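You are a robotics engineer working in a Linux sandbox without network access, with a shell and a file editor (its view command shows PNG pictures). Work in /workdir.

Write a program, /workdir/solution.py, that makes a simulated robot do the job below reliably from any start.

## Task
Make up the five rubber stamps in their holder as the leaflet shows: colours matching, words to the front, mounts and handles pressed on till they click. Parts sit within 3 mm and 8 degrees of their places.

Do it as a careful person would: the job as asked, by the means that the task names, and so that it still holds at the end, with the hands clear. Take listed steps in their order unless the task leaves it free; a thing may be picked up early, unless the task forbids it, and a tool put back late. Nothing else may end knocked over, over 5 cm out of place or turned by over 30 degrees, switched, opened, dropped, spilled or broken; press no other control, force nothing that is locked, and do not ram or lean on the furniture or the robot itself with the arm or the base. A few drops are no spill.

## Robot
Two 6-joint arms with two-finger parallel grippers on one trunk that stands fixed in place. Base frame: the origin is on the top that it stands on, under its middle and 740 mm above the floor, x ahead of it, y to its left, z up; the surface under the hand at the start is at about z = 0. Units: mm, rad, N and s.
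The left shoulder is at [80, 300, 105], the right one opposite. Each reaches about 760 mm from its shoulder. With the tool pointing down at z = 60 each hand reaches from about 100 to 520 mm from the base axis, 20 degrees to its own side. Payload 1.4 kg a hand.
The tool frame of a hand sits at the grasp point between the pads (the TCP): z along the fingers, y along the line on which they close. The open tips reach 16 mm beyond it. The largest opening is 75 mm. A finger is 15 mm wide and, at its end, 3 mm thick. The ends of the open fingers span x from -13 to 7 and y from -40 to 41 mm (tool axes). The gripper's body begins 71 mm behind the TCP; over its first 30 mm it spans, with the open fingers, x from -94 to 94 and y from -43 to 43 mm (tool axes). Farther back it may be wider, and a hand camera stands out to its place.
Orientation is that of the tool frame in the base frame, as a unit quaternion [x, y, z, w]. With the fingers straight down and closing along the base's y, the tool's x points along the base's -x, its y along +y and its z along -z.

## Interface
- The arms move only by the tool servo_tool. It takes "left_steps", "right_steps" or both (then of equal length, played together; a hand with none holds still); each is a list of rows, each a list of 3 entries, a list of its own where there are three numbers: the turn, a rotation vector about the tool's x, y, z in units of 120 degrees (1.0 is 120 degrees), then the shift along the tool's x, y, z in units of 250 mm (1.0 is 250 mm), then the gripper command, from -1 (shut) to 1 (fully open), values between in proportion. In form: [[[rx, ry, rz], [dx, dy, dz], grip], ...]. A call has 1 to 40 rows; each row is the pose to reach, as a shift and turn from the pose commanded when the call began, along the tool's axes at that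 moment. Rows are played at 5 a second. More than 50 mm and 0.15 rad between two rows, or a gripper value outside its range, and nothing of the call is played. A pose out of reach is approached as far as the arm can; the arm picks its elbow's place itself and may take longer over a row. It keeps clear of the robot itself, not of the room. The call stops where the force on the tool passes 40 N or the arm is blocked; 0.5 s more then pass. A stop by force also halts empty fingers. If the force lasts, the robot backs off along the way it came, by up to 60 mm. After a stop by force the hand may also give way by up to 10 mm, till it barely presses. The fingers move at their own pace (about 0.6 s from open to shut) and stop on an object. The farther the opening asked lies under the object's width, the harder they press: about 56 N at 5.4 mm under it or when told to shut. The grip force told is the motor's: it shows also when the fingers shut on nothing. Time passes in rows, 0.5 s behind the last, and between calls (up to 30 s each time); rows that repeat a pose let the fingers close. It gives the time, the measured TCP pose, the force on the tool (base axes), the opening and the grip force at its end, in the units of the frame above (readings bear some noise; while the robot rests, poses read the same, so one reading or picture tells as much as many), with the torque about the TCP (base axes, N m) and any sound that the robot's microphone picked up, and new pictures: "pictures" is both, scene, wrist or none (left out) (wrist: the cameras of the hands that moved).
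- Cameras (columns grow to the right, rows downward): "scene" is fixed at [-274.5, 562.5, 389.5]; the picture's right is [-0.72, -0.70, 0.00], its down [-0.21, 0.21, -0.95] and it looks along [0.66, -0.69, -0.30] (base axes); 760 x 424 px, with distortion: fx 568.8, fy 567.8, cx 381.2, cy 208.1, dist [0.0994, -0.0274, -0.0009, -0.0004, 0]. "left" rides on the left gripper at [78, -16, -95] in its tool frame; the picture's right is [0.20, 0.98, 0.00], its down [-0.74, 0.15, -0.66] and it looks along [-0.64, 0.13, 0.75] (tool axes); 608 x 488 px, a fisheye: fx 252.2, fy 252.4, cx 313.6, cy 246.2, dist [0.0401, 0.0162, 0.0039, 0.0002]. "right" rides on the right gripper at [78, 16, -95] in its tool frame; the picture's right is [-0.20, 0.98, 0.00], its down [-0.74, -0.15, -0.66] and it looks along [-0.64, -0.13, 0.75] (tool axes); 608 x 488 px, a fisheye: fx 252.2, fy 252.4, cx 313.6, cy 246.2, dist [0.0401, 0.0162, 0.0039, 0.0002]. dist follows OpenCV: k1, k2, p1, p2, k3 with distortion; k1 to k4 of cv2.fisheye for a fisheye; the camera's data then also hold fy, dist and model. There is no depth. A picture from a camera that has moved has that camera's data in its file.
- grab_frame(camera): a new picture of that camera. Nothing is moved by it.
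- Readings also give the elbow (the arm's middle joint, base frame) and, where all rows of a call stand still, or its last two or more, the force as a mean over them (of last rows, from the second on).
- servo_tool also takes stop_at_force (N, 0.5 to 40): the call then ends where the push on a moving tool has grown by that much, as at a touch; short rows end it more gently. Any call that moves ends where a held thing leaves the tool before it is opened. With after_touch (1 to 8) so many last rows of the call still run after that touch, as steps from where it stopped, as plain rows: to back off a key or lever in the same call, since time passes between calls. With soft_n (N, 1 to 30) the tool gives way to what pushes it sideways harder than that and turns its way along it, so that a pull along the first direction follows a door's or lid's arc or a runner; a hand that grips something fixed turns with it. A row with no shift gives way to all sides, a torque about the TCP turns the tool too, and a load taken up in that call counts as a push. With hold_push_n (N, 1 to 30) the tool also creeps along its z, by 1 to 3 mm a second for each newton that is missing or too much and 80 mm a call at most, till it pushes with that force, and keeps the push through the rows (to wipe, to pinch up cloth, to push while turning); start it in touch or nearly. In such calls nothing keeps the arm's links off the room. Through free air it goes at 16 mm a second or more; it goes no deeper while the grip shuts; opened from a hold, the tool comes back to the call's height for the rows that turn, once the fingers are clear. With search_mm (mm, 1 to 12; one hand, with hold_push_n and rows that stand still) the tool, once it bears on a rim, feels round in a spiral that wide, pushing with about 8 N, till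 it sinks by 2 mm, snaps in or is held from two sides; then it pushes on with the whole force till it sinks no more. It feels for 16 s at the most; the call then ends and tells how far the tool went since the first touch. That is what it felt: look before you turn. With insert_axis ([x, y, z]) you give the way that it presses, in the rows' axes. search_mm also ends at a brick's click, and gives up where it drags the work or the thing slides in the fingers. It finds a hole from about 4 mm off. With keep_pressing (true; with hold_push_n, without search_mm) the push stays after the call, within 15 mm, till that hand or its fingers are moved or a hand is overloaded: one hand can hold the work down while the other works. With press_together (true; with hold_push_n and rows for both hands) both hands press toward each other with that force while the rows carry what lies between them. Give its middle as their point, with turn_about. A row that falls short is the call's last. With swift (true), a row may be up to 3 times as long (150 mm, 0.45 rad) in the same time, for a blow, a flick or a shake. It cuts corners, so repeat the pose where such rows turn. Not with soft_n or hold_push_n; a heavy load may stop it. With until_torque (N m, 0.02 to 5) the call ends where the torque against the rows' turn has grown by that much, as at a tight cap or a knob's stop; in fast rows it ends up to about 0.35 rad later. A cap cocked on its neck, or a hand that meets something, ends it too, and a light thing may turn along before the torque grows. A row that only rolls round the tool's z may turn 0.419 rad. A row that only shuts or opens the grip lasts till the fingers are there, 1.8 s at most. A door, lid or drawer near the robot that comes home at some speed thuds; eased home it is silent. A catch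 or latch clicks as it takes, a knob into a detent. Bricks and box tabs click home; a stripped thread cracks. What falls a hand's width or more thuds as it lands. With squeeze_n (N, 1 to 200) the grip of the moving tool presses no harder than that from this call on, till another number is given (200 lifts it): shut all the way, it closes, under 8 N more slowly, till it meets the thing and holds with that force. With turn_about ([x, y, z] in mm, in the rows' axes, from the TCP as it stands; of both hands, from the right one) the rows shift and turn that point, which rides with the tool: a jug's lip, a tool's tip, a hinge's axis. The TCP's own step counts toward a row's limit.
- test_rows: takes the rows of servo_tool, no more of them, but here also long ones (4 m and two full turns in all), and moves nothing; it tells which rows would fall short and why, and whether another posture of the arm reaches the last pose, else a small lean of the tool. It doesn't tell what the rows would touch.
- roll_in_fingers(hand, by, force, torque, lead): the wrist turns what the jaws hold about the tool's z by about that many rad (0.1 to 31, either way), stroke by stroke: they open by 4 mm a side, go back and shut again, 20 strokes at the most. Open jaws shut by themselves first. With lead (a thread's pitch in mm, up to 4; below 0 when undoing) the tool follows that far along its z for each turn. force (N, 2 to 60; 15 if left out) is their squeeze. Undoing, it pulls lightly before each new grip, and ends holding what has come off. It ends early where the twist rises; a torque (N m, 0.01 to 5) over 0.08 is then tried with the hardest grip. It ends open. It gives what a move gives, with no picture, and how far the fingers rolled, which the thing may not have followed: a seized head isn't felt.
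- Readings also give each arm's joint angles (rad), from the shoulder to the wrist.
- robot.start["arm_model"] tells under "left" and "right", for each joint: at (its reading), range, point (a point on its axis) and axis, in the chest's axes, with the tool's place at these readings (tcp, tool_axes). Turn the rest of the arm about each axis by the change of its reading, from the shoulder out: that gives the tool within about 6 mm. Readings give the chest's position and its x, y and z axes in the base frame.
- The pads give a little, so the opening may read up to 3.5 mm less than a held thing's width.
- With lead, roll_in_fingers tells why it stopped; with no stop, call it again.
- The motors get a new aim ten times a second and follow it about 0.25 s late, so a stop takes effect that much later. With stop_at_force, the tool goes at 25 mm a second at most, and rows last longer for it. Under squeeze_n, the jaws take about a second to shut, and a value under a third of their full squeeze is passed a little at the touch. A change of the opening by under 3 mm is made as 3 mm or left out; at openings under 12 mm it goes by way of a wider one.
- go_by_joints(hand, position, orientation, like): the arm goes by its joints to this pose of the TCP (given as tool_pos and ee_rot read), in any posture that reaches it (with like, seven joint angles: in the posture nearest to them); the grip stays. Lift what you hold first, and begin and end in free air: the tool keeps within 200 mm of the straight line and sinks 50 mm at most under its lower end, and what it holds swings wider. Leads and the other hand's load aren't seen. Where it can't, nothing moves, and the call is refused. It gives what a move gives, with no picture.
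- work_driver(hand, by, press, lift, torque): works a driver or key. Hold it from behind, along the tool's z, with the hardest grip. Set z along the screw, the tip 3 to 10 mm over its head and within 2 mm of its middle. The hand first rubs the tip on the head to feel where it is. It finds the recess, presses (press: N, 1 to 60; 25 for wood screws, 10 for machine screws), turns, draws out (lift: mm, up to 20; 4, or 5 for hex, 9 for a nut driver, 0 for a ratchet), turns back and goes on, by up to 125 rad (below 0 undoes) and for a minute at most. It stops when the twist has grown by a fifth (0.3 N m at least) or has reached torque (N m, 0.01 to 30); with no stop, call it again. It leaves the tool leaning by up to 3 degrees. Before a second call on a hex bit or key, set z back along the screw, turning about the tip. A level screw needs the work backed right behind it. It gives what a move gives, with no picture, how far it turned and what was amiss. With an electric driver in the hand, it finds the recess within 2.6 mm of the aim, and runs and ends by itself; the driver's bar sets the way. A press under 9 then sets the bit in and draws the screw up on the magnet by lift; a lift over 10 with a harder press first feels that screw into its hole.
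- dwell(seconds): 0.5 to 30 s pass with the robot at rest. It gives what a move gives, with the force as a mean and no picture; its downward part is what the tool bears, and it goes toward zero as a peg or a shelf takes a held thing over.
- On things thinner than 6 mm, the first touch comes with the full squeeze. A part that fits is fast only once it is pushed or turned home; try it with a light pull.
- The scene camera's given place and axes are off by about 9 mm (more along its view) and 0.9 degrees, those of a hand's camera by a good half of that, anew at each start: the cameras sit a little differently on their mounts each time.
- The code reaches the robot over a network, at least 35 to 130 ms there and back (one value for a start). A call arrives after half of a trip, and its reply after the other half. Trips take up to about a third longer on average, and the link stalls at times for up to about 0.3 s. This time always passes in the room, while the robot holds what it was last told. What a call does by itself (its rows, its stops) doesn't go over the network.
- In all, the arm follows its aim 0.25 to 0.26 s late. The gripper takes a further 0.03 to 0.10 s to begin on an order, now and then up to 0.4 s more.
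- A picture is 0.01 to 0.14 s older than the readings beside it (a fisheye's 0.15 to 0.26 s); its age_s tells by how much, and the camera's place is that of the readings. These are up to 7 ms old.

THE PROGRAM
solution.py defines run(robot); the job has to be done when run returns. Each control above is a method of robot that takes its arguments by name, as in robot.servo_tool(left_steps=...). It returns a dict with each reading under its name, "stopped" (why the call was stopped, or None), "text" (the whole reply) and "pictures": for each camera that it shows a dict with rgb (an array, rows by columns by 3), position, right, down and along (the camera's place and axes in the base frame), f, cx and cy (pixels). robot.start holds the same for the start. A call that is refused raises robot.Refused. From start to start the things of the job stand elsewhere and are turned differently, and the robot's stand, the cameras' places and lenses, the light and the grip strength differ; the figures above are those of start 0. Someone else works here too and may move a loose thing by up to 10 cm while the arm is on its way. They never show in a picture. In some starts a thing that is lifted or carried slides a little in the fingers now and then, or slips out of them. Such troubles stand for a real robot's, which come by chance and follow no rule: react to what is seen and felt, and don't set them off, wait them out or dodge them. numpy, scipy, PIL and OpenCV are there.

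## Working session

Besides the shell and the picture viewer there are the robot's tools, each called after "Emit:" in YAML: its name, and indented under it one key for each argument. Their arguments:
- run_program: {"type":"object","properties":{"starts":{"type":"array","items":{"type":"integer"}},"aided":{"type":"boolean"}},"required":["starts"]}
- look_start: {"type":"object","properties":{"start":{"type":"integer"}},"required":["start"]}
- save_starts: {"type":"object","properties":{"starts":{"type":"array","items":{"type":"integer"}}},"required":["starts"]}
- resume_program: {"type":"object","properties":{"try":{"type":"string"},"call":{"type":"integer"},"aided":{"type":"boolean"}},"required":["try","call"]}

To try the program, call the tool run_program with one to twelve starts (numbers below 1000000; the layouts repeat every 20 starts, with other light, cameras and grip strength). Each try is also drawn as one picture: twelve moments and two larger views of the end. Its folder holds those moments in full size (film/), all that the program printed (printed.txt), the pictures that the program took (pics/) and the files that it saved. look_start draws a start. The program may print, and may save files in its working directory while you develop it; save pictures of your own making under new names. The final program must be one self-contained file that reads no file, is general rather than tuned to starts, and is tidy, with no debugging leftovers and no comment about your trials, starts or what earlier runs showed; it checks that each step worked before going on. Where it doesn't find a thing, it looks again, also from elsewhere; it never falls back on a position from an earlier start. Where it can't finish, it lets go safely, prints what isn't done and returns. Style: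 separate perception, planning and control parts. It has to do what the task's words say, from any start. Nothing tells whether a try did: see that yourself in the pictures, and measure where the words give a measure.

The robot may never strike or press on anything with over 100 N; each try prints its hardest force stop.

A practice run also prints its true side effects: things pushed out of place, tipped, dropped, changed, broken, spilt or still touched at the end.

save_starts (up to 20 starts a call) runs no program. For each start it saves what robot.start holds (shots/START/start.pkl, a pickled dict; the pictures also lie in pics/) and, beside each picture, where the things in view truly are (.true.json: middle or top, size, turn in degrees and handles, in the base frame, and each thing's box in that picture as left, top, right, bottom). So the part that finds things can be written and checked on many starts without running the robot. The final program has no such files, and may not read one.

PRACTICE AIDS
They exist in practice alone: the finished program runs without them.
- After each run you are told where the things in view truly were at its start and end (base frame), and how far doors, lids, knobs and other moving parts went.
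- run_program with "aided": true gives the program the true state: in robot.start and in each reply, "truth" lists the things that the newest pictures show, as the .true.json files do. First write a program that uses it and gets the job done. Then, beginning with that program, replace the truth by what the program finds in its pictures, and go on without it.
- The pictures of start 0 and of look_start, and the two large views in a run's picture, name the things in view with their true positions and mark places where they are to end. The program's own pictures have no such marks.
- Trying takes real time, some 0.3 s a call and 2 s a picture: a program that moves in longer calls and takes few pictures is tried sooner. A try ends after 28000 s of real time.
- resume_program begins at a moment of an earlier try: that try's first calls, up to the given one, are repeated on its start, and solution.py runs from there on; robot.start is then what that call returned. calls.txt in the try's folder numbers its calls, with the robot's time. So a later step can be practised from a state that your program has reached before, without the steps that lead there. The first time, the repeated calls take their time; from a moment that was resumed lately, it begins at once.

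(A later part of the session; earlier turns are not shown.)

```bash
cd /workdir && cat src/f_perception*
```

```text
# ======================================================================================
# Perception: finding and following the things
# ======================================================================================

Sighting = namedtuple('Sighting', 'picture pose score')
NO_BOXES = Boxes([])
# The share of a thing's edges that has to be found; in deep shadow fewer of them show.
MATCH_SHARE, DIM_SHARE = 0.6, 0.45
# Nothing is looked for far behind the robot or on the foot of its post.
TABLE_REAR, POST_RADIUS = -220.0, 58.0
# How a thing may have moved on the table, and between the fingers.
NUDGE = spread((0.4, 0.4, 0), (0, 0, 0.15))
SHOVE = spread((5, 5, 0), (0, 0, 2))
GRIP_PLAY = spread((0.4, 1.5, 0.4), (1.5, 0.5, 2.0))
CREEP = spread(0.07, 0.15)
SLIDE = spread((3.5, 0.7, 3.5), (1.5, 7, 1.5))
POCKET_SHIFT = spread((0.6, 0.6, 0), (0, 0, 0.6))
TUMBLE = spread(3.5, 7)


def make_things():
    things = [Thing('holder', None, holder_shape()), Thing('rack', None, rack_shape()), Thing('leaflet', None, leaflet_shape())]
    for kind, make_shape in (('die', die_shape), ('mount', mount_shape), ('handle', HandleShape)):
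        things += [Thing(kind, colour, make_shape(colour)) for colour in COLOURS]
    return things


class Perception:
    """Brings the world up to date with the pictures."""

    def __init__(self, world):
        self.world = world
        self.holder, self.rack, self.leaflet = world.things[:3]
        self.parts = world.things[3:]
        self.finger_fits = dict.fromkeys(SIDES, 0)

    def take(self, side, data, opening):
        """Make a picture ready; the first ones of a camera also show how it sits on its hand."""
        picture = Picture(data)
        picture.side, picture.joints = side, inverse(side, picture.read_pose @ inv(camera_mount(side)))
        self.world.set_joints(side, picture.joints)
        if self.finger_fits[side] < 10 and opening > 70:
            self.finger_fits[side] += self.fit_fingers(picture, finger_shape(opening))
        picture.mask_fingers(self.world.mount(side), opening)
        picture.relate_to_table(self.camera(picture), Boxes(self.world.boxes()))
        return picture

    def camera(self, picture):
        self.world.set_joints(picture.side, picture.joints)
        return self.world.camera_frame(picture.side).pose

    def predictor(self, picture, of):
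        self.world.set_joints(picture.side, picture.joints)
        return lambda: self.world.frame(of).seen_from(self.world.camera_frame(picture.side))

    def blockers(self, picture, thing):
        to_camera = inv(self.camera(picture))
        return Boxes([(to_camera @ pose, half) for pose, half in self.world.boxes([thing])])

    def fit_fingers(self, picture, shape):
        predict = self.predictor(picture, picture.side)
        frame = predict()
        pose, covariance = frame.pose, self.world.uncertainty(frame)
        if not self.finger_fits[picture.side]:
            pose = search_pose(picture, shape, pose, 1.5 * covariance, NO_BOXES, picture.usable, 2000)
        fit = fit_edges(picture, shape, pose, (frame.pose, covariance), NO_BOXES)
        return bool(fit and fit.matched > 0.75 * fit.seen and self.world.correct(predict, fit.pose, fit.rows, fit.values, 30))

    # ---- things whose place is known ----

    def follow(self, picture, thing, share=MATCH_SHARE):
        """Refine a known thing. Above zero if it is there, below if it is not, zero if that can't be told."""
        predict = self.predictor(picture, thing)
        frame, blockers = predict(), self.blockers(picture, thing)
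        covariance = self.world.uncertainty(frame)
        if len(visible_edges(picture, thing.shape, frame.pose, blockers)[1]) < max(12, len(thing.shape.edges) // 12):
            return 0.0
        blur = np.sqrt(np.trace(covariance[:3, :3]) + 400 * np.trace(covariance[3:, 3:])) * picture.focal[0] / norm(frame.pose[:3, 3])
        starts = [frame.pose]
        if blur > 2.5:
            starts.append(search_pose(picture, thing.shape, frame.pose, 1.5 * covariance, blockers, picture.usable,
                                      int(np.clip(60 * blur, 200, 1200))))
        fits = [fit_edges(picture, thing.shape, start, (frame.pose, covariance), blockers, (3, 2, 2)) for start in starts]
        fit = max(filter(None, fits), key=lambda fit: fit.matched - MATCH_SHARE * fit.seen, default=None)
        picture.fits[thing] = fit
        if not fit:
            return 0.0
        support = fit.matched - share * fit.seen
        if support > 0 and self.world.correct(predict, fit.pose, fit.rows, fit.values, 30):
            return support
        return min(support, -1.0)

    def follow_all(self, picture, first=(), leave_out=()):
        """Follow everything near the camera; the big things come first, as they fix the arm best."""
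        eye = self.camera(picture)[:3, 3]
        near = [thing for thing in self.world.things if thing.known and thing not in (*first, *leave_out)
                and norm(self.world.pose(thing)[:3, 3] - eye) < (350 if thing in self.parts else 650)]
        seen = {}
        for thing in [*first, *near]:
            seen[thing] = self.follow(picture, thing)
            if seen[thing] < 0 and thing in first:
                seen[thing] = self.follow_loosely(picture, thing, SHOVE * (thing.parent is None))
            if seen[thing] < 0 and thing in first and thing.sure:
                seen[thing] = self.follow(picture, thing, DIM_SHARE)
        return seen

    def follow_loosely(self, picture, thing, freedom):
        """Follow a thing that may have moved by so much along its parent's axes, with less trust in the arm."""
        before = self.world.save()
        self.world.unsettle(thing, freedom)
        self.world.loosen((picture.side, 'play'), 9 * World.ARM_ERRORS['play'])
        support = self.follow(picture, thing)
        if support <= 0:
            self.world.restore(before)
        return support

    def follow_held(self, picture, part, creep):
        """Follow a part in the fingers. It counts as having slid only if that suits the picture far better."""
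        before = self.world.save()
        self.world.unsettle(part, creep)
        firm, unslid = self.follow(picture, part), self.world.save()
        self.world.restore(before)
        self.world.unsettle(part, SLIDE)
        slid = self.follow(picture, part)
        if slid > 0 and (firm <= 0 or firm < slid / 2 - 2):
            return slid
        self.world.restore(unslid)
        return firm if firm >= 0 else self.follow(picture, part, DIM_SHARE)

    def centre_in_hand(self, part, hold):
        """The fingers bring what they shut on to their middle and square to their pads."""
        middle = KNOB_MIDDLE if part.kind == 'handle' else part.shape.boxes[0][0][:3, 3]
        now = self.world.local_pose(part) @ shift(*middle)
        across = inv(hold)[1, :3] if part.kind == 'handle' else np.eye(3)[np.abs(now[1, :3]).argmax()]
        across = now[:3, :3] @ across * np.sign(now[1, :3] @ across)
        square = make_pose(from_twist(np.r_[0, 0, 0, np.cross(across, Y)])[:3, :3] @ now[:3, :3], now[:3, 3] * (1, 0, 1))
        rows = np.diag([0, 1 / 0.7, 0, 1 / DEG, 0, 1 / DEG]) @ np.kron(np.eye(2), square[:3, :3])
        self.world.correct(lambda: self.world.frame(part).then(shift(*middle)).seen_from(self.world.frame(part.parent)),
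                           square, rows, np.zeros(6))

    def lettering(self, picture, thing):
        """For an upright die or mount: above zero if its word is seen at its front, below if at its back."""
        pose = self.world.pose(thing)
        if thing.kind not in ('die', 'mount') or pose[2, 2] < 0.9:
            return 0.0
        return float(np.clip(word_side(picture, thing, inv(self.camera(picture)) @ pose), -2, 2))

    def is_holder_there(self, picture, part):
        """Follow the holder with what is in it; whether they are where a part in the hand is being taken."""
        self.world.unsettle(self.holder, NUDGE)
        seen = self.follow_all(picture, [self.holder], [part])
        return seen[self.holder] > 0 or sum(seen.get(thing, 0) for thing in self.world.with_riders(self.holder)) > 5

    def is_gone(self, picture, thing):
        """Whether neither the edges nor the colours of a thing are where they should be."""
        return self.colours_agree(picture, thing) < -0.05 and self.follow(picture, thing, DIM_SHARE) < 0

    def has_entered(self, picture, part, onto, goal):
        """Whether the part in the hand is straight on its peg or in its hole. The arm is loaded, so nothing is learnt."""
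        before = self.world.save()
        self.follow_all(picture, [self.holder], [part])
        entered = self.follow_held(picture, part, 25 * CREEP) >= 0 and sits_in(part, self.world.local_pose_in(part, onto), goal, 4.5)
        self.world.restore(before)
        return entered

    def is_seated(self, picture, part, seat):
        """Whether a part is seen in its seat, level and with its word to the front."""
        seen = self.follow_all(picture, [self.holder, part])
        if seen[part] <= 0 or not sits_in(part, self.world.local_pose(part), seat) or self.lettering(picture, part) < -0.2:
            return False
        level = seat @ turn(Z, heading(inv(seat) @ self.world.local_pose(part)))
        rows = np.diag([1 / 0.6, 1 / 0.6, 1 / 0.3, 2 / DEG, 2 / DEG, 0])
        return self.world.correct(lambda: self.world.frame(part).seen_from(self.world.frame(part.parent)), level, rows, np.zeros(6))

    def confirm(self, thing, pictures):
        """Make sure of a loose thing in close pictures, searching round its last place if need be."""
        picture, around = pictures[-1], self.world.middle(thing)
        seen = self.follow_all(picture, [self.holder] if thing is self.holder else [self.holder, thing])
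        if thing.sure and seen[thing] > 0 and self.lettering(picture, thing) > -0.2:
            return True
        if thing.parent is self.rack:
            if seen[thing] <= 0 and self.find(self.rack, [picture], self.world.middle(self.rack), 140):
                seen[thing] = self.follow(picture, thing)
            thing.sure = seen[thing] > 0
        else:
            thing.sure = False
        if not (thing.sure or thing.tumbled):
            thing.sure = self.find(thing, [picture], around, 160) > 0 and self.bears_out(picture, thing)
        if not thing.sure and thing in self.parts and len(pictures) > 1:
            before = self.world.save()
            self.find_fallen(thing, pictures[-3:], around)
            self.find(thing, pictures[-3:], around, 160, any_way_up=True)
            if sum(self.bears_out(picture, thing) for picture in pictures[-3:]) < 2:
                self.world.restore(before)
            else:
                thing.sure, thing.tumbled = True, True
        return thing.sure

    def bears_out(self, picture, thing):
        """Whether a close picture shows a thing's edges, and not another part's colour in place of its own."""
        agreement = self.colours_agree(picture, thing)
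        if thing in self.parts and agreement < max(self.colours_agree(picture, thing, repainted=colour) for colour in COLOURS[:4]) - 0.25:
            return False
        return self.follow(picture, thing, DIM_SHARE if agreement > 0.3 else MATCH_SHARE) > 0

    def doubt(self, thing):
        """Forget where a thing is, and also whatever it may have been mixed up with."""
        for other in self.parts:
            if not other.sure and (other.colour == thing.colour or other.kind == thing.kind == 'mount'):
                self.world.forget(other)
        self.world.forget(thing)
        if thing.kind == 'handle':
            self.world.forget(self.rack)

    def colours_agree(self, picture, thing, pose=None, repainted=None):
        """How well the picture has a thing's colours where it should be, from -1 to 1. A mount's label counts double."""
        pose = inv(self.camera(picture)) @ (self.world.pose(thing) if pose is None else pose)
        point, area, material = thing.shape.surface(inv(pose)[:3, 3])
        if thing in self.parts:
            own = material == MATERIALS.index(thing.colour)
            area, material = area * (1 + own[:, None]), np.where(own, MATERIALS.index(repainted or thing.colour), material)
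        mask = ~self.blockers(picture, thing).hide(np.zeros(3), transform(pose, point))
        if not mask.any():
            return 0.0
        return float(colour_score(picture, select(Patches(point, area, material), mask), pose[None], picture.unclaimed)[0] * mask.mean())

    def spills_over(self, picture, thing, pose=None):
        """How far a part's colour goes on round it, from 0 to 1, as it does on a wall or a sheet of paper."""
        if thing not in self.parts:
            return 0.0
        middle = transform(self.world.pose(thing) if pose is None else pose, centre_of(thing.shape))
        ring = middle + 48 * turn(Z, np.arange(0, 360, 15) * DEG)[:, :3, 0]
        pixels = picture.project(transform(inv(self.camera(picture)), ring))
        return float((np.maximum(evidence(sample(picture.colour, pixels), MATERIALS.index(thing.colour)), 0) * sample(picture.unclaimed, pixels)).mean())

    def keep_best(self, attempts, pictures, thing):
        """Of several ways to place a thing, keep the one that all pictures bear out best; returns how well, or zero."""
        before, outcomes = self.world.save(), []
        for attempt in attempts:
            attempt()
            support = sum(self.follow(picture, each) for each in self.world.with_riders(thing) for picture in pictures)
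            support += sum(10 * self.colours_agree(picture, thing) - 15 * self.spills_over(picture, thing)
                           + 3 * self.lettering(picture, thing) for picture in pictures)
            outcomes.append((support, self.world.save()))
            self.world.restore(before)
        support, after = max(outcomes, key=lambda outcome: outcome[0], default=(0, before))
        thing.outcomes = [round(o[0]) for o in outcomes]
        if support < 3:
            return 0.0
        self.world.restore(after)
        return support

    # ---- things that have to be found ----

    def claim_known(self, picture, except_for=()):
        to_camera = inv(self.camera(picture))
        picture.unclaimed = picture.usable.copy()
        for thing in self.world.things:
            if thing.known and thing is not self.leaflet and thing not in except_for:
                picture.claim(thing.shape, to_camera @ self.world.pose(thing))

    def likely_spots(self, picture, thing, around, radius):
        """Spots on the table where the picture has a blot of the thing's colours and size, and how clear each is."""
        camera, small = self.camera(picture), thing in self.parts
        step, window = (4, 5) if small else (12, 3)
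        offsets = np.arange(-radius - 40, radius + 40, step)
        spots = np.dstack(np.meshgrid(around[0] + offsets, around[1] + offsets, 12.0))
        pixels = picture.project(transform(inv(camera), spots))
< truncated lines 269-291 >
...n a radius of a spot."""
        spots, strength = self.likely_spots(picture, thing, around, radius)
        if not len(spots):
            return []
        headings = turn(Z, np.arange(0, 360, 20 if thing in self.parts else 6) * DEG)
        poses = (make_pose(position=spots)[:, None, None] @ headings[:, None] @ np.array(resting)).reshape(-1, 4, 4)
        patches = select(thing.shape.patches, slice(None, None, 1 + len(thing.shape.patches.point) // 80))
        to_camera = inv(self.camera(picture))
        scores = np.concatenate([colour_score(picture, patches, to_camera @ some, picture.unclaimed)
                                 for some in np.array_split(poses, 1 + len(poses) // 2000)])
        scores += 0.5 * np.repeat(strength - strength.max(), len(poses) // len(spots)) * (thing in self.parts)
        sightings, centres = [], transform(poses, centre_of(thing.shape)[None])[:, 0]
        floor = max(0.05, scores.max() - 0.3)
        while len(sightings) < 3 + len(resting) and scores.max() > floor:
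            best = scores.argmax()
            twins = poses[best] @ turn(Z, np.arange(0, 360, {'die': 90, 'rack': 180}.get(thing.kind, 360)) * DEG)
            guesses = twins[:2] if thing.kind == 'die' and poses[best][2, 2] > 0.9 else twins[:1]
            sightings.append(max((self.examine(picture, thing, guess) for guess in guesses), key=lambda sighting: sighting.score))
            alike = (poses[:, None, :3, :3] * twins[:, :3, :3]).sum((2, 3)).max(1) > 1 + 2 * np.cos(50 * DEG)
            scores[alike & (norm(centres - centres[best], axis=1) < (25 if thing in self.parts else 50))] = -1
        return sightings

    def examine(self, picture, thing, pose):
        """Fit a thing near a guessed pose, leaving the world as it is."""
        camera, blockers = self.camera(picture), self.blockers(picture, thing)
        guess = Frame(pose, np.zeros((6, len(self.world.state)))).seen_from(self.world.camera_frame(picture.side))
        freedom = spread((6, 6, 0.3), (0.2, 0.2, 10 if thing in self.parts else 3))
        covariance = self.world.uncertainty(guess) + in_own_axes(pose, freedom)
        found = search_pose(picture, thing.shape, guess.pose, covariance, blockers, picture.unclaimed, 200 if thing in self.parts else 700)
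        fit = fit_edges(picture, thing.shape, found, (guess.pose, 4 * covariance), blockers, (3, 3, 2, 2))
        if fit:
            found = fit.pose
        word = word_side(picture, thing, found) if thing.kind == 'die' and pose[2, 2] > 0.9 else 0
        if word < 0:
            found = found @ turn(Z, np.pi)
        score = (fit.matched / (fit.seen + 8) if fit else 0) + 0.1 * min(abs(word), 2)
        score += self.colours_agree(picture, thing, camera @ found) - self.spills_over(picture, thing, camera @ found) / 2
        return Sighting(picture, camera @ found, score)

    def adopt(self, thing, sighting, resting):
        """Enter a sighted thing into the world, lying on the table."""
        picture, seen = sighting.picture, inv(self.camera(sighting.picture)) @ sighting.pose
        if thing not in self.parts and thing.known and self.world.pose(thing)[:3, 0] @ sighting.pose[:3, 0] < 0:
            sighting, seen = sighting._replace(pose=sighting.pose @ turn(Z, np.pi)), seen @ turn(Z, np.pi)
        self.world.put(thing, None, settled(thing, sighting.pose, resting), ON_TABLE)
        self.world.unsettle(thing, spread((0, 0, 0.4), (0.5, 0.5, 0)) * (thing.kind == 'handle'))
        predict = self.predictor(picture, thing)
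        frame = predict()
        fit = fit_edges(picture, thing.shape, seen, (frame.pose, self.world.uncertainty(frame)), self.blockers(picture, thing), (3, 2, 2))
        if not (fit and fit.matched > MATCH_SHARE * fit.seen and self.world.correct(predict, fit.pose, fit.rows, fit.values, 30)):
            self.world.put(thing, None, thing.anchor, ON_TABLE / 25)

    def find(self, thing, pictures, around=WORK_CENTRE, radius=650, any_way_up=False):
        """Search the pictures for a thing that lies on the table. Returns how well it was seen, or zero."""
        resting = resting_poses(thing.kind, thing.colour)[:None if any_way_up else 1]
        for picture in pictures:
            self.claim_known(picture, self.world.with_riders(thing))
        sightings = [sighting for picture in pictures for sighting in self.sight(picture, thing, around, radius, resting)
                     if sighting.score > 0.5 and not self.is_ruled_out(thing, sighting.pose)]
        if thing not in self.parts:
            sightings = [sighting._replace(score=sighting.score + sum(self.colours_agree(picture, thing, sighting.pose)
                                                                      for picture in pictures) / 2) for sighting in sightings]
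        sightings.sort(key=lambda sighting: -sighting.score)
        attempts = [partial(self.adopt, thing, sighting, resting) for sighting in sightings[:4 if thing in self.parts else 7]]
        return self.keep_best(attempts + [lambda: None] * thing.known, pictures, thing)

    def likely_centres(self, part, pictures, around):
        """Points near a spot, just over the table or a known thing, that have the part's colours in all the pictures."""
        offsets = np.arange(-200, 201, 5.0)
        points = np.stack(np.meshgrid(around[0] + offsets, around[1] + offsets, np.arange(6, 90, 6.0)), -1).reshape(-1, 3)
        strength = np.zeros(len(points))
        for picture in pictures:
            blot = likeness(picture.colour, part) * picture.unclaimed
            blot = cv2.GaussianBlur(blot, (0, 0), 6) - cv2.GaussianBlur(blot, (0, 0), 40)
            strength += sample(blot, picture.project(transform(inv(self.camera(picture)), points)))
        points, centres = points[np.argsort(-strength)[:1500]], []
        room = np.minimum(Boxes(self.world.boxes([part])).distance(points), points[:, 2])
        for point in points[(room > 2) & (room < 40)]:
            gaps = norm(np.reshape(centres, (-1, 3)) - point, axis=1)
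            if len(centres) < 24 and (gaps > 6.5).all() and (gaps < 40).sum() < 9:
                centres.append(point)
        return np.reshape(centres, (-1, 3))

    def likely_tumbles(self, part, pictures, centres):
        """The poses round these centres, any way up, in which the part best covers its colours in all the pictures."""
        views = [(picture, inv(self.camera(picture))) for picture in pictures]
        patches = select(part.shape.patches, slice(None, None, 1 + len(part.shape.patches.point) // 90))
        to_origin, round_part = shift(*-centre_of(part.shape)), part.kind == 'handle'
        marks = 20 * (Z[None] if round_part else np.eye(3))

        def rate(poses):
            return np.concatenate([sum(colour_areas(picture, patches, to_camera @ some @ to_origin, picture.unclaimed)[1]
                                       for picture, to_camera in views) for some in np.array_split(poses, 1 + len(poses) // 2000)])

        def best_unlike(poses, count, apart):
            scores, points, chosen = rate(poses), transform(poses, marks), []
            while len(chosen) < count and np.isfinite(scores).any():
                chosen.append(scores.argmax())
                scores[norm(points - points[chosen[-1]], axis=-1).max(1) < apart] = -np.inf
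            return poses[chosen]

        bearing, tilt, roll = (grid.ravel() * DEG for grid in np.meshgrid(
            np.arange(0, 360, 20), np.arange(0, 181, 22.5), 0 if round_part else np.arange(0, 360, 30)))
        turns = turn(Z, bearing) @ turn(Y, tilt) @ turn(Z, roll)
        poses = best_unlike((make_pose(position=centres)[:, None] @ turns).reshape(-1, 4, 4), 40, 12)
        random, steps = np.random.default_rng(0), np.r_[3, 3, 3, np.array([9, 9, 9 * (not round_part)]) * DEG]
        for size in (1.0, 0.7, 0.5, 0.3):
            variants = poses[:, None] @ from_twist(np.r_[np.zeros((1, 6)), random.normal(size=(49, 6)) * steps * size])
            poses = variants[np.arange(len(poses)), rate(variants.reshape(-1, 4, 4)).reshape(len(poses), -1).argmax(1)]
        return best_unlike(poses, 12, 7) @ to_origin

    def find_fallen(self, part, pictures, around):
        """Search close pictures for a part that may lie anyhow, also on or against other things."""
        for picture in pictures:
            self.claim_known(picture, [part])
        centres = self.likely_centres(part, pictures, around)
        poses = list(self.likely_tumbles(part, pictures, centres)) if len(centres) else []
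        poses += [pose @ turn(Z, np.pi) for pose in poses[:4] if part.kind != 'handle']

        def attempt(pose):
            self.world.put(part, None, pose, TUMBLE)
            return any(self.follow(picture, part) > 0 for picture in pictures[::-1])

        return self.keep_best([partial(attempt, pose) for pose in poses], pictures, part)

    def is_ruled_out(self, thing, pose):
        """Whether something else is known to be there, or the thing is known not to be."""
        middle = transform(pose, centre_of(thing.shape)[None])
        return (Boxes(self.world.boxes(self.world.with_riders(thing))).distance(middle)[0] < 4
                or any(norm(middle - spot) < 25 for spot in thing.refuted))

    def find_leaflet(self, pictures):
        """Search the table for the leaflet's print, which faces the robot."""
        bearing, distance, across = np.meshgrid(np.arange(-60, 81, 4) * DEG, np.arange(200, 800, 11.0), np.arange(-600, 501, 30.0))
        poses = (turn(Z, bearing) @ shift(distance, across) @ turn(Z, -np.pi / 2)).reshape(-1, 4, 4)
        poses = poses[norm(poses[:, :3, 3] - WORK_CENTRE, axis=1) < 480]
        views = [(picture, inv(self.camera(picture))) for picture in pictures]
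        scores = np.concatenate([sum(leaflet_score(picture, to_camera @ some, 2) for picture, to_camera in views)
                                 for some in np.array_split(poses, 20)])
        poses, random = poses[np.argsort(-scores)[:30]], np.random.default_rng(0)
        for size in (1.0, 0.5, 0.2):
            poses = (poses[:, None] @ from_twist(random.normal(size=(30, 6)) * (15, 5, 0, 0, 0, 2 * DEG) * size)).reshape(-1, 4, 4)
            scores = sum(leaflet_score(picture, to_camera @ poses, 7) for picture, to_camera in views)
            poses = poses[np.argsort(-scores)[:15]]
        self.leaflet_score = scores.max()
        if scores.max() > 0.6:
            self.world.put(self.leaflet, None, poses[0], spread((5, 4, 0.3), (0.7, 0.1, 1)))

    def find_handles_in_rack(self, pictures):
        """Tell which handle stands in which hole of the rack."""
        holes = shift(RACK_PITCH * np.arange(-2, 3), 0, RACK_SIZE[2] - HANDLE_PEG)
        slides = shift(np.arange(-16, 17, 4.0))[:, None]
        poses = (self.world.pose(self.rack) @ slides @ holes).reshape(-1, 4, 4)
        free = [thing for thing in self.parts if thing.kind == 'handle' and not thing.known]
        scores = np.array([[colour_score(picture, thing.shape.patches, inv(self.camera(picture)) @ poses, picture.usable)
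                            for picture in pictures] for thing in free]).reshape(len(free), len(pictures), len(slides), len(holes))
        scores = np.sort(scores, axis=1)[:, -2:].mean(1)
        slide = scores.max(2, initial=0).sum(0).argmax()
        self.world.put(self.rack, None, self.world.pose(self.rack) @ slides[slide, 0], ON_TABLE / 100)
        for thing, own in zip(free, scores[:, slide]):
            thing.rack_scores = own
            hole = holes[own.argmax()]
            if own.max() >= max(0.2, scores[:, slide, own.argmax()].max()) and not self.is_ruled_out(thing, self.world.pose(self.rack) @ hole):
                self.world.put(thing, self.rack, hole, spread((0.6, 0.6, 0.2), (0.7, 0.7, 0.1)))
                thing.sure = True

    def survey(self, pictures):
        """Find whatever is not yet known in pictures from all over the table."""
        by_side = {side: [picture for picture in pictures if picture.side == side] for side in SIDES}
        if not self.holder.known and self.find(self.holder, by_side['right']):
            self.keep_best([partial(self.follow, picture, self.holder) for picture in by_side['left']], by_side['left'], self.holder)
            self.holder.sure = True
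        if not self.holder.known:
            return
        if not self.leaflet.known:
            self.find_leaflet(by_side['right'])
        for picture in pictures:
            picture.relate_to_table(self.camera(picture), Boxes(self.world.boxes()))
        if not self.rack.known:
            for handle in self.parts:
                if handle.parent is self.rack:
                    self.world.forget(handle)
            if self.find(self.rack, by_side['right']):
                self.find_handles_in_rack(by_side['right'])
        for picture in pictures:
            self.follow_all(picture)
        self.find_clearest_first([part for part in self.parts if part.kind == 'mount' and not part.known], pictures)
        for colour in COLOURS:
            self.find_alike([part for part in self.parts if part.colour == colour and part.kind != 'mount' and not part.known], pictures)

    def find_clearest_first(self, parts, pictures):
        """Find parts that differ in little but their labels; the one that a place suits best gets it."""
        before, supports = self.world.save(), {}
        for part in parts:
            supports[part] = self.find(part, pictures, any_way_up=part.tumbled)
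            self.world.restore(before)
        for part in sorted(parts, key=supports.get, reverse=True):
            self.find(part, pictures, any_way_up=part.tumbled)

    def find_alike(self, parts, pictures):
        """Find parts of one colour, which may be taken for each other, in the order that suits the pictures best."""
        before, outcomes = self.world.save(), []
        for order in permutations(parts):
            self.world.restore(before)
            outcomes.append((sum(self.find(part, pictures, any_way_up=part.tumbled) for part in order), self.world.save()))
        self.world.restore(max(outcomes, key=lambda outcome: outcome[0])[1])


def sits_in(part, pose, seat, height=2.5):
    """Whether a pose of a part is that of its seat, or at most so far over it."""
    offset = inv(seat) @ pose
    return (norm(offset[:2, 3]) < 2.7 and -2.5 < offset[2, 3] < height and tilt(offset) < 4.5 * DEG
            and (part.kind == 'handle' or abs(heading(offset)) < 6 * DEG))


def settled(thing, pose, resting):
    """The resting pose on the table that is nearest to a pose."""
    rest = min(resting, key=lambda rest: abs(tilt(rest) - tilt(pose)) if thing.kind == 'handle' else -rest[2, :3] @ pose[2, :3])
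    middle = centre_of(thing.shape)
    if thing.kind == 'handle':
        angle = np.arctan2(pose[1, 2], pose[0, 2])
    else:
        angle = heading(pose @ inv(rest))
    level = turn(Z, angle) @ rest
    return moved(level, (transform(pose, middle) - transform(level, middle)) * (1, 1, 0))
```

```bash
cd /workdir && sed -n 245,272p src/f_perception.py; cat src/e_vision.py; cat dev/t66.py
```

```text
            self.world.restore(before)
        support, after = max(outcomes, key=lambda outcome: outcome[0], default=(0, before))
        thing.outcomes = [round(o[0]) for o in outcomes]
        if support < 3:
            return 0.0
        self.world.restore(after)
        return support

    # ---- things that have to be found ----

    def claim_known(self, picture, except_for=()):
        to_camera = inv(self.camera(picture))
        picture.unclaimed = picture.usable.copy()
        for thing in self.world.things:
            if thing.known and thing is not self.leaflet and thing not in except_for:
                picture.claim(thing.shape, to_camera @ self.world.pose(thing))

    def likely_spots(self, picture, thing, around, radius):
        """Spots on the table where the picture has a blot of the thing's colours and size, and how clear each is."""
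        camera, small = self.camera(picture), thing in self.parts
        step, window = (4, 5) if small else (12, 3)
        offsets = np.arange(-radius - 40, radius + 40, step)
        spots = np.dstack(np.meshgrid(around[0] + offsets, around[1] + offsets, 12.0))
        pixels = picture.project(transform(inv(camera), spots))
        colours, unclaimed = sample(picture.colour, pixels), sample(picture.unclaimed, pixels)
        blot = likeness(colours, thing) * unclaimed
        strength = cv2.blur(blot, (window, window))
        if small:
# ======================================================================================
# Perception: fitting a shape to a picture
# ======================================================================================

COLOUR_AXES = np.array([(1, -1, 0), (0, -1, 1), (1 / 3, 1 / 3, 1 / 3)], np.float32).T
COLOUR_LOW, COLOUR_STEP = np.array([-1.1, -1.4, -1.6]), np.array([0.016, 0.02, 0.15])
COLOUR_CELLS = np.array([145, 120, 18])
SWELLING = 0.4
WORK_CENTRE = np.array([320.0, -150, 0])

Fit = namedtuple('Fit', 'pose rows values matched seen detail')


class Picture:
    """A fisheye picture from a wrist camera."""

    def __init__(self, data):
        self.focal, self.centre = np.array([data['f'], data['fy']]), np.array([data['cx'], data['cy']])
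        self.distortion = np.r_[np.array(data['dist'])[::-1], 1]
        axes = np.array([data['right'], data['down'], data['along']]).T
        self.read_pose = make_pose(Rotation.from_matrix(axes).as_matrix(), data['position'])
        self.rgb = cv2.GaussianBlur(data['rgb'].astype(np.float32), (0, 0), 0.6)
        rows, columns = np.indices(self.rgb.shape[:2])
        self.coarse_rays = self.ray(np.dstack([columns, rows])[4::8, 4::8])
        self.lens = (np.hypot(columns - self.centre[0], rows - self.centre[1]) < 293) & (rows > 2) & (rows < 370)
        self.usable = self.lens.astype(np.float32)
        self.fits = {}

    def project(self, points):
        x, y, z = np.moveaxis(points, -1, 0)
        radius = np.sqrt(x * x + y * y) + 1e-9
        angle = np.arctan2(radius, z)
        scale = angle * np.polyval(self.distortion, angle * angle) / radius
        return np.stack([x * scale * self.focal[0] + self.centre[0], y * scale * self.focal[1] + self.centre[1]], -1)

    def ray(self, pixels):
        plane = (pixels - self.centre) / self.focal
        angles = np.linspace(0, 1.6, 400)
        angle = np.interp(norm(plane, axis=-1), angles * np.polyval(self.distortion, angles ** 2), angles)
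        return np.concatenate([unit(plane) * np.sin(angle)[..., None], np.cos(angle)[..., None]], -1)

    def mask_fingers(self, mount, opening):
        """Mark what the fingers cover as not usable."""
        covered = np.zeros(self.lens.shape, np.uint8)
        root = [(7.25, 0, -46), (-53.5, 20, -46)]
        pieces = (np.r_[FINGER_OUTLINE[:5], [(-22, 7.5, -12)]],
                  np.r_[FINGER_OUTLINE[[0, 4, 5]], root, [(7.25, 0, -12)]],
                  np.r_[FINGER_OUTLINE[[0, 5]], root, [(7.25, 27, -60), (7.25, 22, -75), (-70, 0, -75), (7.25, 0, -75)]])
        for sign in (-1, 1):
            for piece in pieces:
                corners = transform(inv(mount), (piece + Y * opening / 2) * (1, sign, 1))
                share = np.linspace(0, 1, 6)[:, None, None, None]
                pixels = self.project(corners[:, None] * share + corners * (1 - share)).reshape(-1, 2)
                cv2.fillConvexPoly(covered, cv2.convexHull(np.round(pixels).astype(np.int32)), 1)
        covered = cv2.dilate(covered, np.ones((5, 5), np.uint8))
        self.usable = (self.lens & (covered == 0)).astype(np.float32)

    def relate_to_table(self, camera, boxes):
        """Express every pixel's colour against that of the bare table round it, whatever the light."""
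        size = self.rgb.shape[1::-1]
        colour = np.log(self.rgb + 6) @ COLOUR_AXES
        coarse = cv2.resize(colour, None, fx=1 / 8, fy=1 / 8, interpolation=cv2.INTER_AREA)
        eye, rays = camera[:3, 3], self.coarse_rays @ camera[:3, :3].T
        spots = eye + rays * (eye[2] / np.maximum(-rays[..., 2:], 1e-3))
        bare = cv2.erode(self.usable, np.ones((9, 9)))[4::8, 4::8] > 0
        bare &= (norm(spots - WORK_CENTRE, axis=-1) < 800) & ~boxes.hide(eye, spots.reshape(-1, 3)).reshape(bare.shape)
        likely = bare * np.exp(-(norm(spots - WORK_CENTRE, axis=-1) / 500) ** 4) / (1 + np.exp((coarse[..., 1] + 0.1) / 0.04))
        table = np.array([np.quantile(channel.ravel(), 0.5, weights=likely.ravel() + 1e-9, method='inverted_cdf')
                          for channel in np.moveaxis(coarse, -1, 0)])
        for tolerance, width in (((0.06, 0.12, 0.8), 5.0), ((0.04, 0.07, 0.35), 2.5)):
            weight = (bare * np.exp(-0.5 * (((coarse - table) / tolerance) ** 2).sum(-1)))[..., None]
            total = cv2.GaussianBlur(np.dstack([(coarse - table) * weight, weight]), (0, 0), width)
            table = table + total[..., :3] / (total[..., 3:] + 0.02)
        self.colour = (colour - cv2.resize(table, size, interpolation=cv2.INTER_LINEAR)).astype(np.float32)
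        self.unclaimed = self.usable.copy()

    def claim(self, shape, pose):
        """Keep the pixels that a known thing accounts for out of the search for others."""
        pixels = self.project(transform(pose, shape.patches.point))
        inside = np.zeros(self.lens.shape, np.uint8)
        for part in np.array_split(pixels[np.argsort(shape.patches.point[:, 0])], 1 + int(np.ptp(shape.patches.point[:, 0]) / 90)):
            cv2.fillConvexPoly(inside, cv2.convexHull(np.round(part).astype(np.int32)), 1)
        rows, columns = np.nonzero(cv2.dilate(inside, np.ones((9, 9), np.uint8)))
        own = evidence(self.colour[rows, columns][:, None], np.unique(shape.patches.material)).max(1) > -0.6
        self.unclaimed[rows[own], columns[own]] = 0

    @lru_cache(maxsize=4)
    def softened(self, width):
        return np.log(cv2.GaussianBlur(self.rgb, (0, 0), width) + 10)


def sample(image, pixels, interpolation=cv2.INTER_LINEAR):
    """Values of an image at pixels of any array shape; zero outside."""
    count = pixels.size // 2
    sheet = np.zeros((count // 256 + 1, 256, 2), np.float32)
    sheet.reshape(-1, 2)[:count] = pixels.reshape(-1, 2)
    values = cv2.remap(image, sheet, None, interpolation).reshape((-1,) + image.shape[2:])
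    return values[:count].reshape(pixels.shape[:-1] + image.shape[2:])


@lru_cache(maxsize=1)
def evidence_table():
    grid = COLOUR_LOW + COLOUR_STEP * np.moveaxis(np.indices(COLOUR_CELLS, np.float32), 0, -1)
    suits = []
    for start, end, width, (darkest, brightest) in PALETTE.values():
        offset, line = grid[..., :2] - start, np.subtract(end, start)
        share = np.clip(offset @ line / (line @ line), 0, 1)
        misfit = (norm(offset - share[..., None] * line, axis=-1) / width / (1 + 0.7 * share * (line @ line))) ** 2
        misfit += ((grid[..., 2] - np.clip(grid[..., 2], darkest, brightest)) / 0.2) ** 2
        suits.append((1 + misfit / 4) ** -3)
    suits = np.stack(suits, -1)
    return (2 * suits / np.maximum(suits.max(-1, keepdims=True), 0.1) - 1).astype(np.float32)


def evidence(colours, materials):
    """From 1, where no material suits a colour better than this one, down to -1."""
    cells = np.clip((colours - COLOUR_LOW) / COLOUR_STEP + 0.5, 0, COLOUR_CELLS - 1).astype(int)
    return evidence_table()[cells[..., 0], cells[..., 1], cells[..., 2], materials]


def colour_areas(picture, patches, poses, mask):
    """For each pose in the camera's frame: the area in sight, and how much more of it has the patches' colours than has not."""
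    points = transform(poses, patches.point)
    area = np.maximum(-(unit(points) * (patches.area @ np.swapaxes(poses[:, :3, :3], 1, 2))).sum(-1), 0)
    pixels = picture.project(points)
    agreement = evidence(sample(picture.colour, pixels), patches.material) * sample(mask, pixels)
    return area.sum(1), (area * agreement).sum(1)


def colour_score(picture, patches, poses, mask):
    """The same as a share, from -1 to 1."""
    area, agreeing = colour_areas(picture, patches, poses, mask)
    return agreeing / (area + 1e-9)


def likeness(colours, thing):
    """How much each colour is like the main ones of a thing, from 0 to 1."""
    materials, counts = np.unique(thing.shape.patches.material, return_counts=True)
    own = [MATERIALS.index(thing.colour)] if thing.kind in ('die', 'handle') else materials[counts > 0.1 * counts.sum()]
    return np.maximum(evidence(colours[..., None, :], own).max(-1), 0)


def visible_edges(picture, shape, pose, blockers):
    """The edges in sight, with their pixels, half spans, outward normals and plain widths."""
    edges = shape.outline(inv(pose)[:3, 3])
    points = transform(pose, edges.point)
    pixels = picture.project(points)
    span = picture.project(transform(pose, edges.point + edges.along)) - pixels
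    normal = unit(span[:, ::-1] * (1, -1))
    inward = picture.project(transform(pose, edges.point + edges.inward)) - pixels
    plain = (inward * normal).sum(1)
    normal *= -np.sign(plain)[:, None]
    around = pixels[:, None] + np.stack([span, -span, 2 * normal, -2 * normal], 1)
    keep = (np.abs(plain) > 1.0) & (norm(span, axis=1) > 0.4) & (sample(picture.usable, around) > 0.9).all(1)
    keep &= ~blockers.hide(np.zeros(3), points) & ~blockers.hide(np.zeros(3), transform(pose, edges.point + edges.inward))
    return select(edges, keep), pixels[keep], span[keep], normal[keep], np.abs(plain[keep])


def find_steps(picture, pixels, span, normal, plain, reach):
    """How far out along its normal each edge's colour ends, and with what contrast."""
    along = pixels[:, None] + span[:, None] * np.linspace(-0.8, 0.8, 5)[:, None]
    offsets = np.arange(-reach - 2, reach + 2.1, 0.5)
    profile = sample(picture.rgb, along[:, :, None] + normal[:, None, None] * offsets[:, None], cv2.INTER_CUBIC).mean(1)
    depth = np.minimum(plain[:, None], reach + 1.5) * (1.0, 0.8)
    inner = sample(picture.rgb, along[:, :, None] - normal[:, None, None] * depth[:, None, :, None])
    inner = np.median(inner.reshape(len(pixels), -1, 3), axis=1)
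    change = norm(profile - inner[:, None], axis=2) / (norm(profile, axis=2).mean(1, keepdims=True) + 15)
    slope = change[:, 2:] - change[:, :-2]
    first = np.clip(1 - change[:, :-6] / (change[:, 6:] + 1e-6), 0, 1)
    rank = np.sqrt(np.maximum(slope[:, 2:-2], 0)) * first * np.exp(-0.5 * (offsets[3:-3] / reach) ** 2)
    rank *= (slope[:, 2:-2] >= slope[:, 1:-3]) & (slope[:, 2:-2] >= slope[:, 3:-1])
    index, best = np.arange(len(pixels)), rank.argmax(1) + 2
    left, peak, right = (slope[index, best + k] for k in (-1, 0, 1))
    fraction = np.clip(0.5 * (left - right) / np.minimum(left - 2 * peak + right, -1e-6), -0.5, 0.5)
    return offsets[best + 1] + 0.5 * fraction, np.where(rank.max(1) > 0, peak, 0)


def whiten(system, weight, line, bias):
    """Scale equations to unit noise, where all those of one line also share an error of the size `bias`."""
    member = (line == np.unique(line)[:, None]) * weight
    total = member.sum(1, keepdims=True) + 1e-9
    shared = (1 - 1 / np.sqrt(1 + member @ bias[:, None] ** 2)) * (member @ system) / total
    return (system - shared[np.unique(line, return_inverse=True)[1]]) * np.sqrt(weight)[:, None]


def fit_edges(picture, shape, pose, prior, blockers, reaches=(5, 3, 2, 2)):
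    """Refine the pose of a shape in the camera's frame; `prior` is a pose with its covariance.

    Blur and glare make a thing look swollen or shrunk all round; that is fitted too, and then left aside.
    """
    nudges = from_twist(np.eye(6) * 1e-4)
    stiffness = inv(prior[1] + spread(0.01, 0.01))
    for reach in reaches:
        edges, pixels, span, normal, plain = visible_edges(picture, shape, pose, blockers)
        if len(pixels) < 6:
            return None
        offset, contrast = find_steps(picture, pixels, span, normal, plain, reach)
        jacobian = ((picture.project(transform(pose @ nudges, edges.point)) - pixels) * normal).sum(-1).T / 1e-4
        precision = (contrast > 0.012) / (0.4 ** 2 + (0.02 / (contrast + 1e-6)) ** 2)
        pull, residual = to_twist(inv(pose) @ prior[0]), offset
        for scale in (reach / 2, reach / 3, reach / 3, reach / 3):
            weight = precision / (1 + (residual / scale) ** 2) ** 2
            system = whiten(np.c_[np.ones(len(offset)), jacobian, offset], weight, edges.line, 0.25 + 0.6 / plain)
            square = np.linalg.qr(np.r_[np.eye(1, 8) / SWELLING, system], mode='r')
            rows, values = square[1:7, 1:7], square[1:7, 7]
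            step = np.linalg.solve(rows.T @ rows + stiffness, rows.T @ values + stiffness @ pull)
            residual = offset - jacobian @ step - (square[0, 7] - square[0, 1:7] @ step) / square[0, 0]
        pose = pose @ from_twist(step)
    matched = int(((np.abs(residual) < 1.0) & (contrast > 0.02)).sum())
    return Fit(pose, rows, values - rows @ step, matched, len(pixels),
               (edges, pixels, normal, offset, residual, contrast))


def search_pose(picture, shape, pose, covariance, blockers, mask, samples=250):
    """The likeliest pose within a spread, by colours and edges, through ever narrower sampling."""
    random = np.random.default_rng(0)
    centre, stiffness = pose, inv(covariance + spread(0.01, 0.01))
    for width in (3.0, 2.0, 2.0, 1.2):
        twists = random.multivariate_normal(np.zeros(6), covariance, samples, method='eigh')
        twists[0] = 0
        poses = pose @ from_twist(twists)
        away = to_twist(inv(centre) @ poses)
        score = -0.002 * ((away @ stiffness) * away).sum(1)
        patches = shape.surface(inv(pose)[:3, 3])
        patches = select(patches, ~blockers.hide(np.zeros(3), transform(pose, patches.point)))
        if len(patches.point):
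            score += colour_score(picture, select(patches, slice(None, None, 1 + len(patches.point) // 150)), poses, mask)
        edges, _, _, normal, _ = visible_edges(picture, shape, pose, blockers)
        if len(normal):
            pixels = picture.project(transform(poses, edges.point))
            outer, inner = (sample(picture.softened(width), pixels + normal * width * sign) for sign in (1.2, -1.2))
            contrast = norm(outer - inner, axis=-1)
            score += (contrast / (contrast + 0.15) * sample(picture.usable, pixels)).mean(1)
        best = twists[np.argsort(-score)[:max(12, samples // 25)]]
        pose = pose @ from_twist(best[:4].mean(0))
        covariance = np.cov(best.T) + 0.08 * covariance
    return pose


def word_side(picture, thing, pose):
    """Above zero if the lettering on a die's or mount's top lies at its front, below if at its back."""
    x, y = np.array(FOOTPRINT[thing.colour]) / 2
    grid = np.dstack(np.meshgrid(np.arange(3 - x, x - 3, 0.5), np.linspace(6.5, y - 3, 5), DIE_HEIGHT if thing.kind == 'die' else MOUNT_HEIGHT))
    busy = []
    for sign in (-1, 1):
        pixels = picture.project(transform(pose, grid * (1, sign, 1)))
        shade, clear = sample(picture.colour, pixels)[..., 2], sample(picture.usable, pixels) > 0.9
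        clear = clear[:, 4:] & clear[:, :-4] & (np.abs(grid[:, 2:-2, 0]) > 5)
        busy.append(np.quantile(np.abs(shade[:, 4:] - shade[:, :-4])[clear], 0.6) + 0.01 if clear.mean() > 0.2 else None)
    return 0.0 if None in busy else float(np.log(busy[0] / busy[1]))


def leaflet_score(picture, poses, per_bar):
    """How clearly the bars of the print stand out from the paper above and below them."""
    share = np.linspace(0, 1, per_bar + 2)[1:-1] if per_bar < 5 else np.linspace(0, 1, per_bar)
    points = np.array([[(x0 + (x1 - x0) * s, y0 + (y1 - y0) * s + side * (half + 9), 0) for side in (0, -1, 1)]
                       for x0, y0, x1, y1, half in LEAFLET_BARS for s in share])
    pixels = picture.project(transform(poses @ LEAFLET_SHEET, points.reshape(-1, 3)))
    shade = sample(picture.softened(2.0).mean(-1), pixels).reshape(len(poses), -1, 3)
    clear = sample(picture.usable, pixels).reshape(len(poses), -1, 3).min(-1)
    ridge = np.minimum(shade[..., 1], shade[..., 2]) - shade[..., 0] - 0.5 * np.abs(shade[..., 1] - shade[..., 2])
    return (np.clip(ridge / 0.25, -0.5, 1) * clear).mean(1)


from zoom import *
w,P,by,pics=survey_pics('023_start15');P.survey(pics);t=by['blue mount'];print(t.known,t.outcomes,by['white die'].outcomes,w.pose(by['white die'])[:2,3]);tr=truth(15);ims=[]
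for i in (8,9,10,12):
    p=pics[i];P.claim_known(p,[t]);sp,st=P.likely_spots(p,t,WORK_CENTRE,650);d=norm(sp-tr['blue mount'][:3,3],axis=1)
    print(i,len(sp),st.min(),d.min(),st[d<15],P.colours_agree(p,t,tr['blue mount']),P.examine(p,t,tr['blue mount']).score)
    c=p.project(transform(inv(P.camera(p)),tr['blue mount'][:3,3]+9*Z)).astype(int);sl=np.s_[c[1]-25:c[1]+25,c[0]-35:c[0]+35]
    ims+=[cv2.resize(x,None,fx=4,fy=4,interpolation=0) for x in (p.rgb[sl][::-1,::-1,::-1].astype('u1'),classes(p)[::-1,::-1][sl][::-1,::-1])]
grid(ims,4)
```

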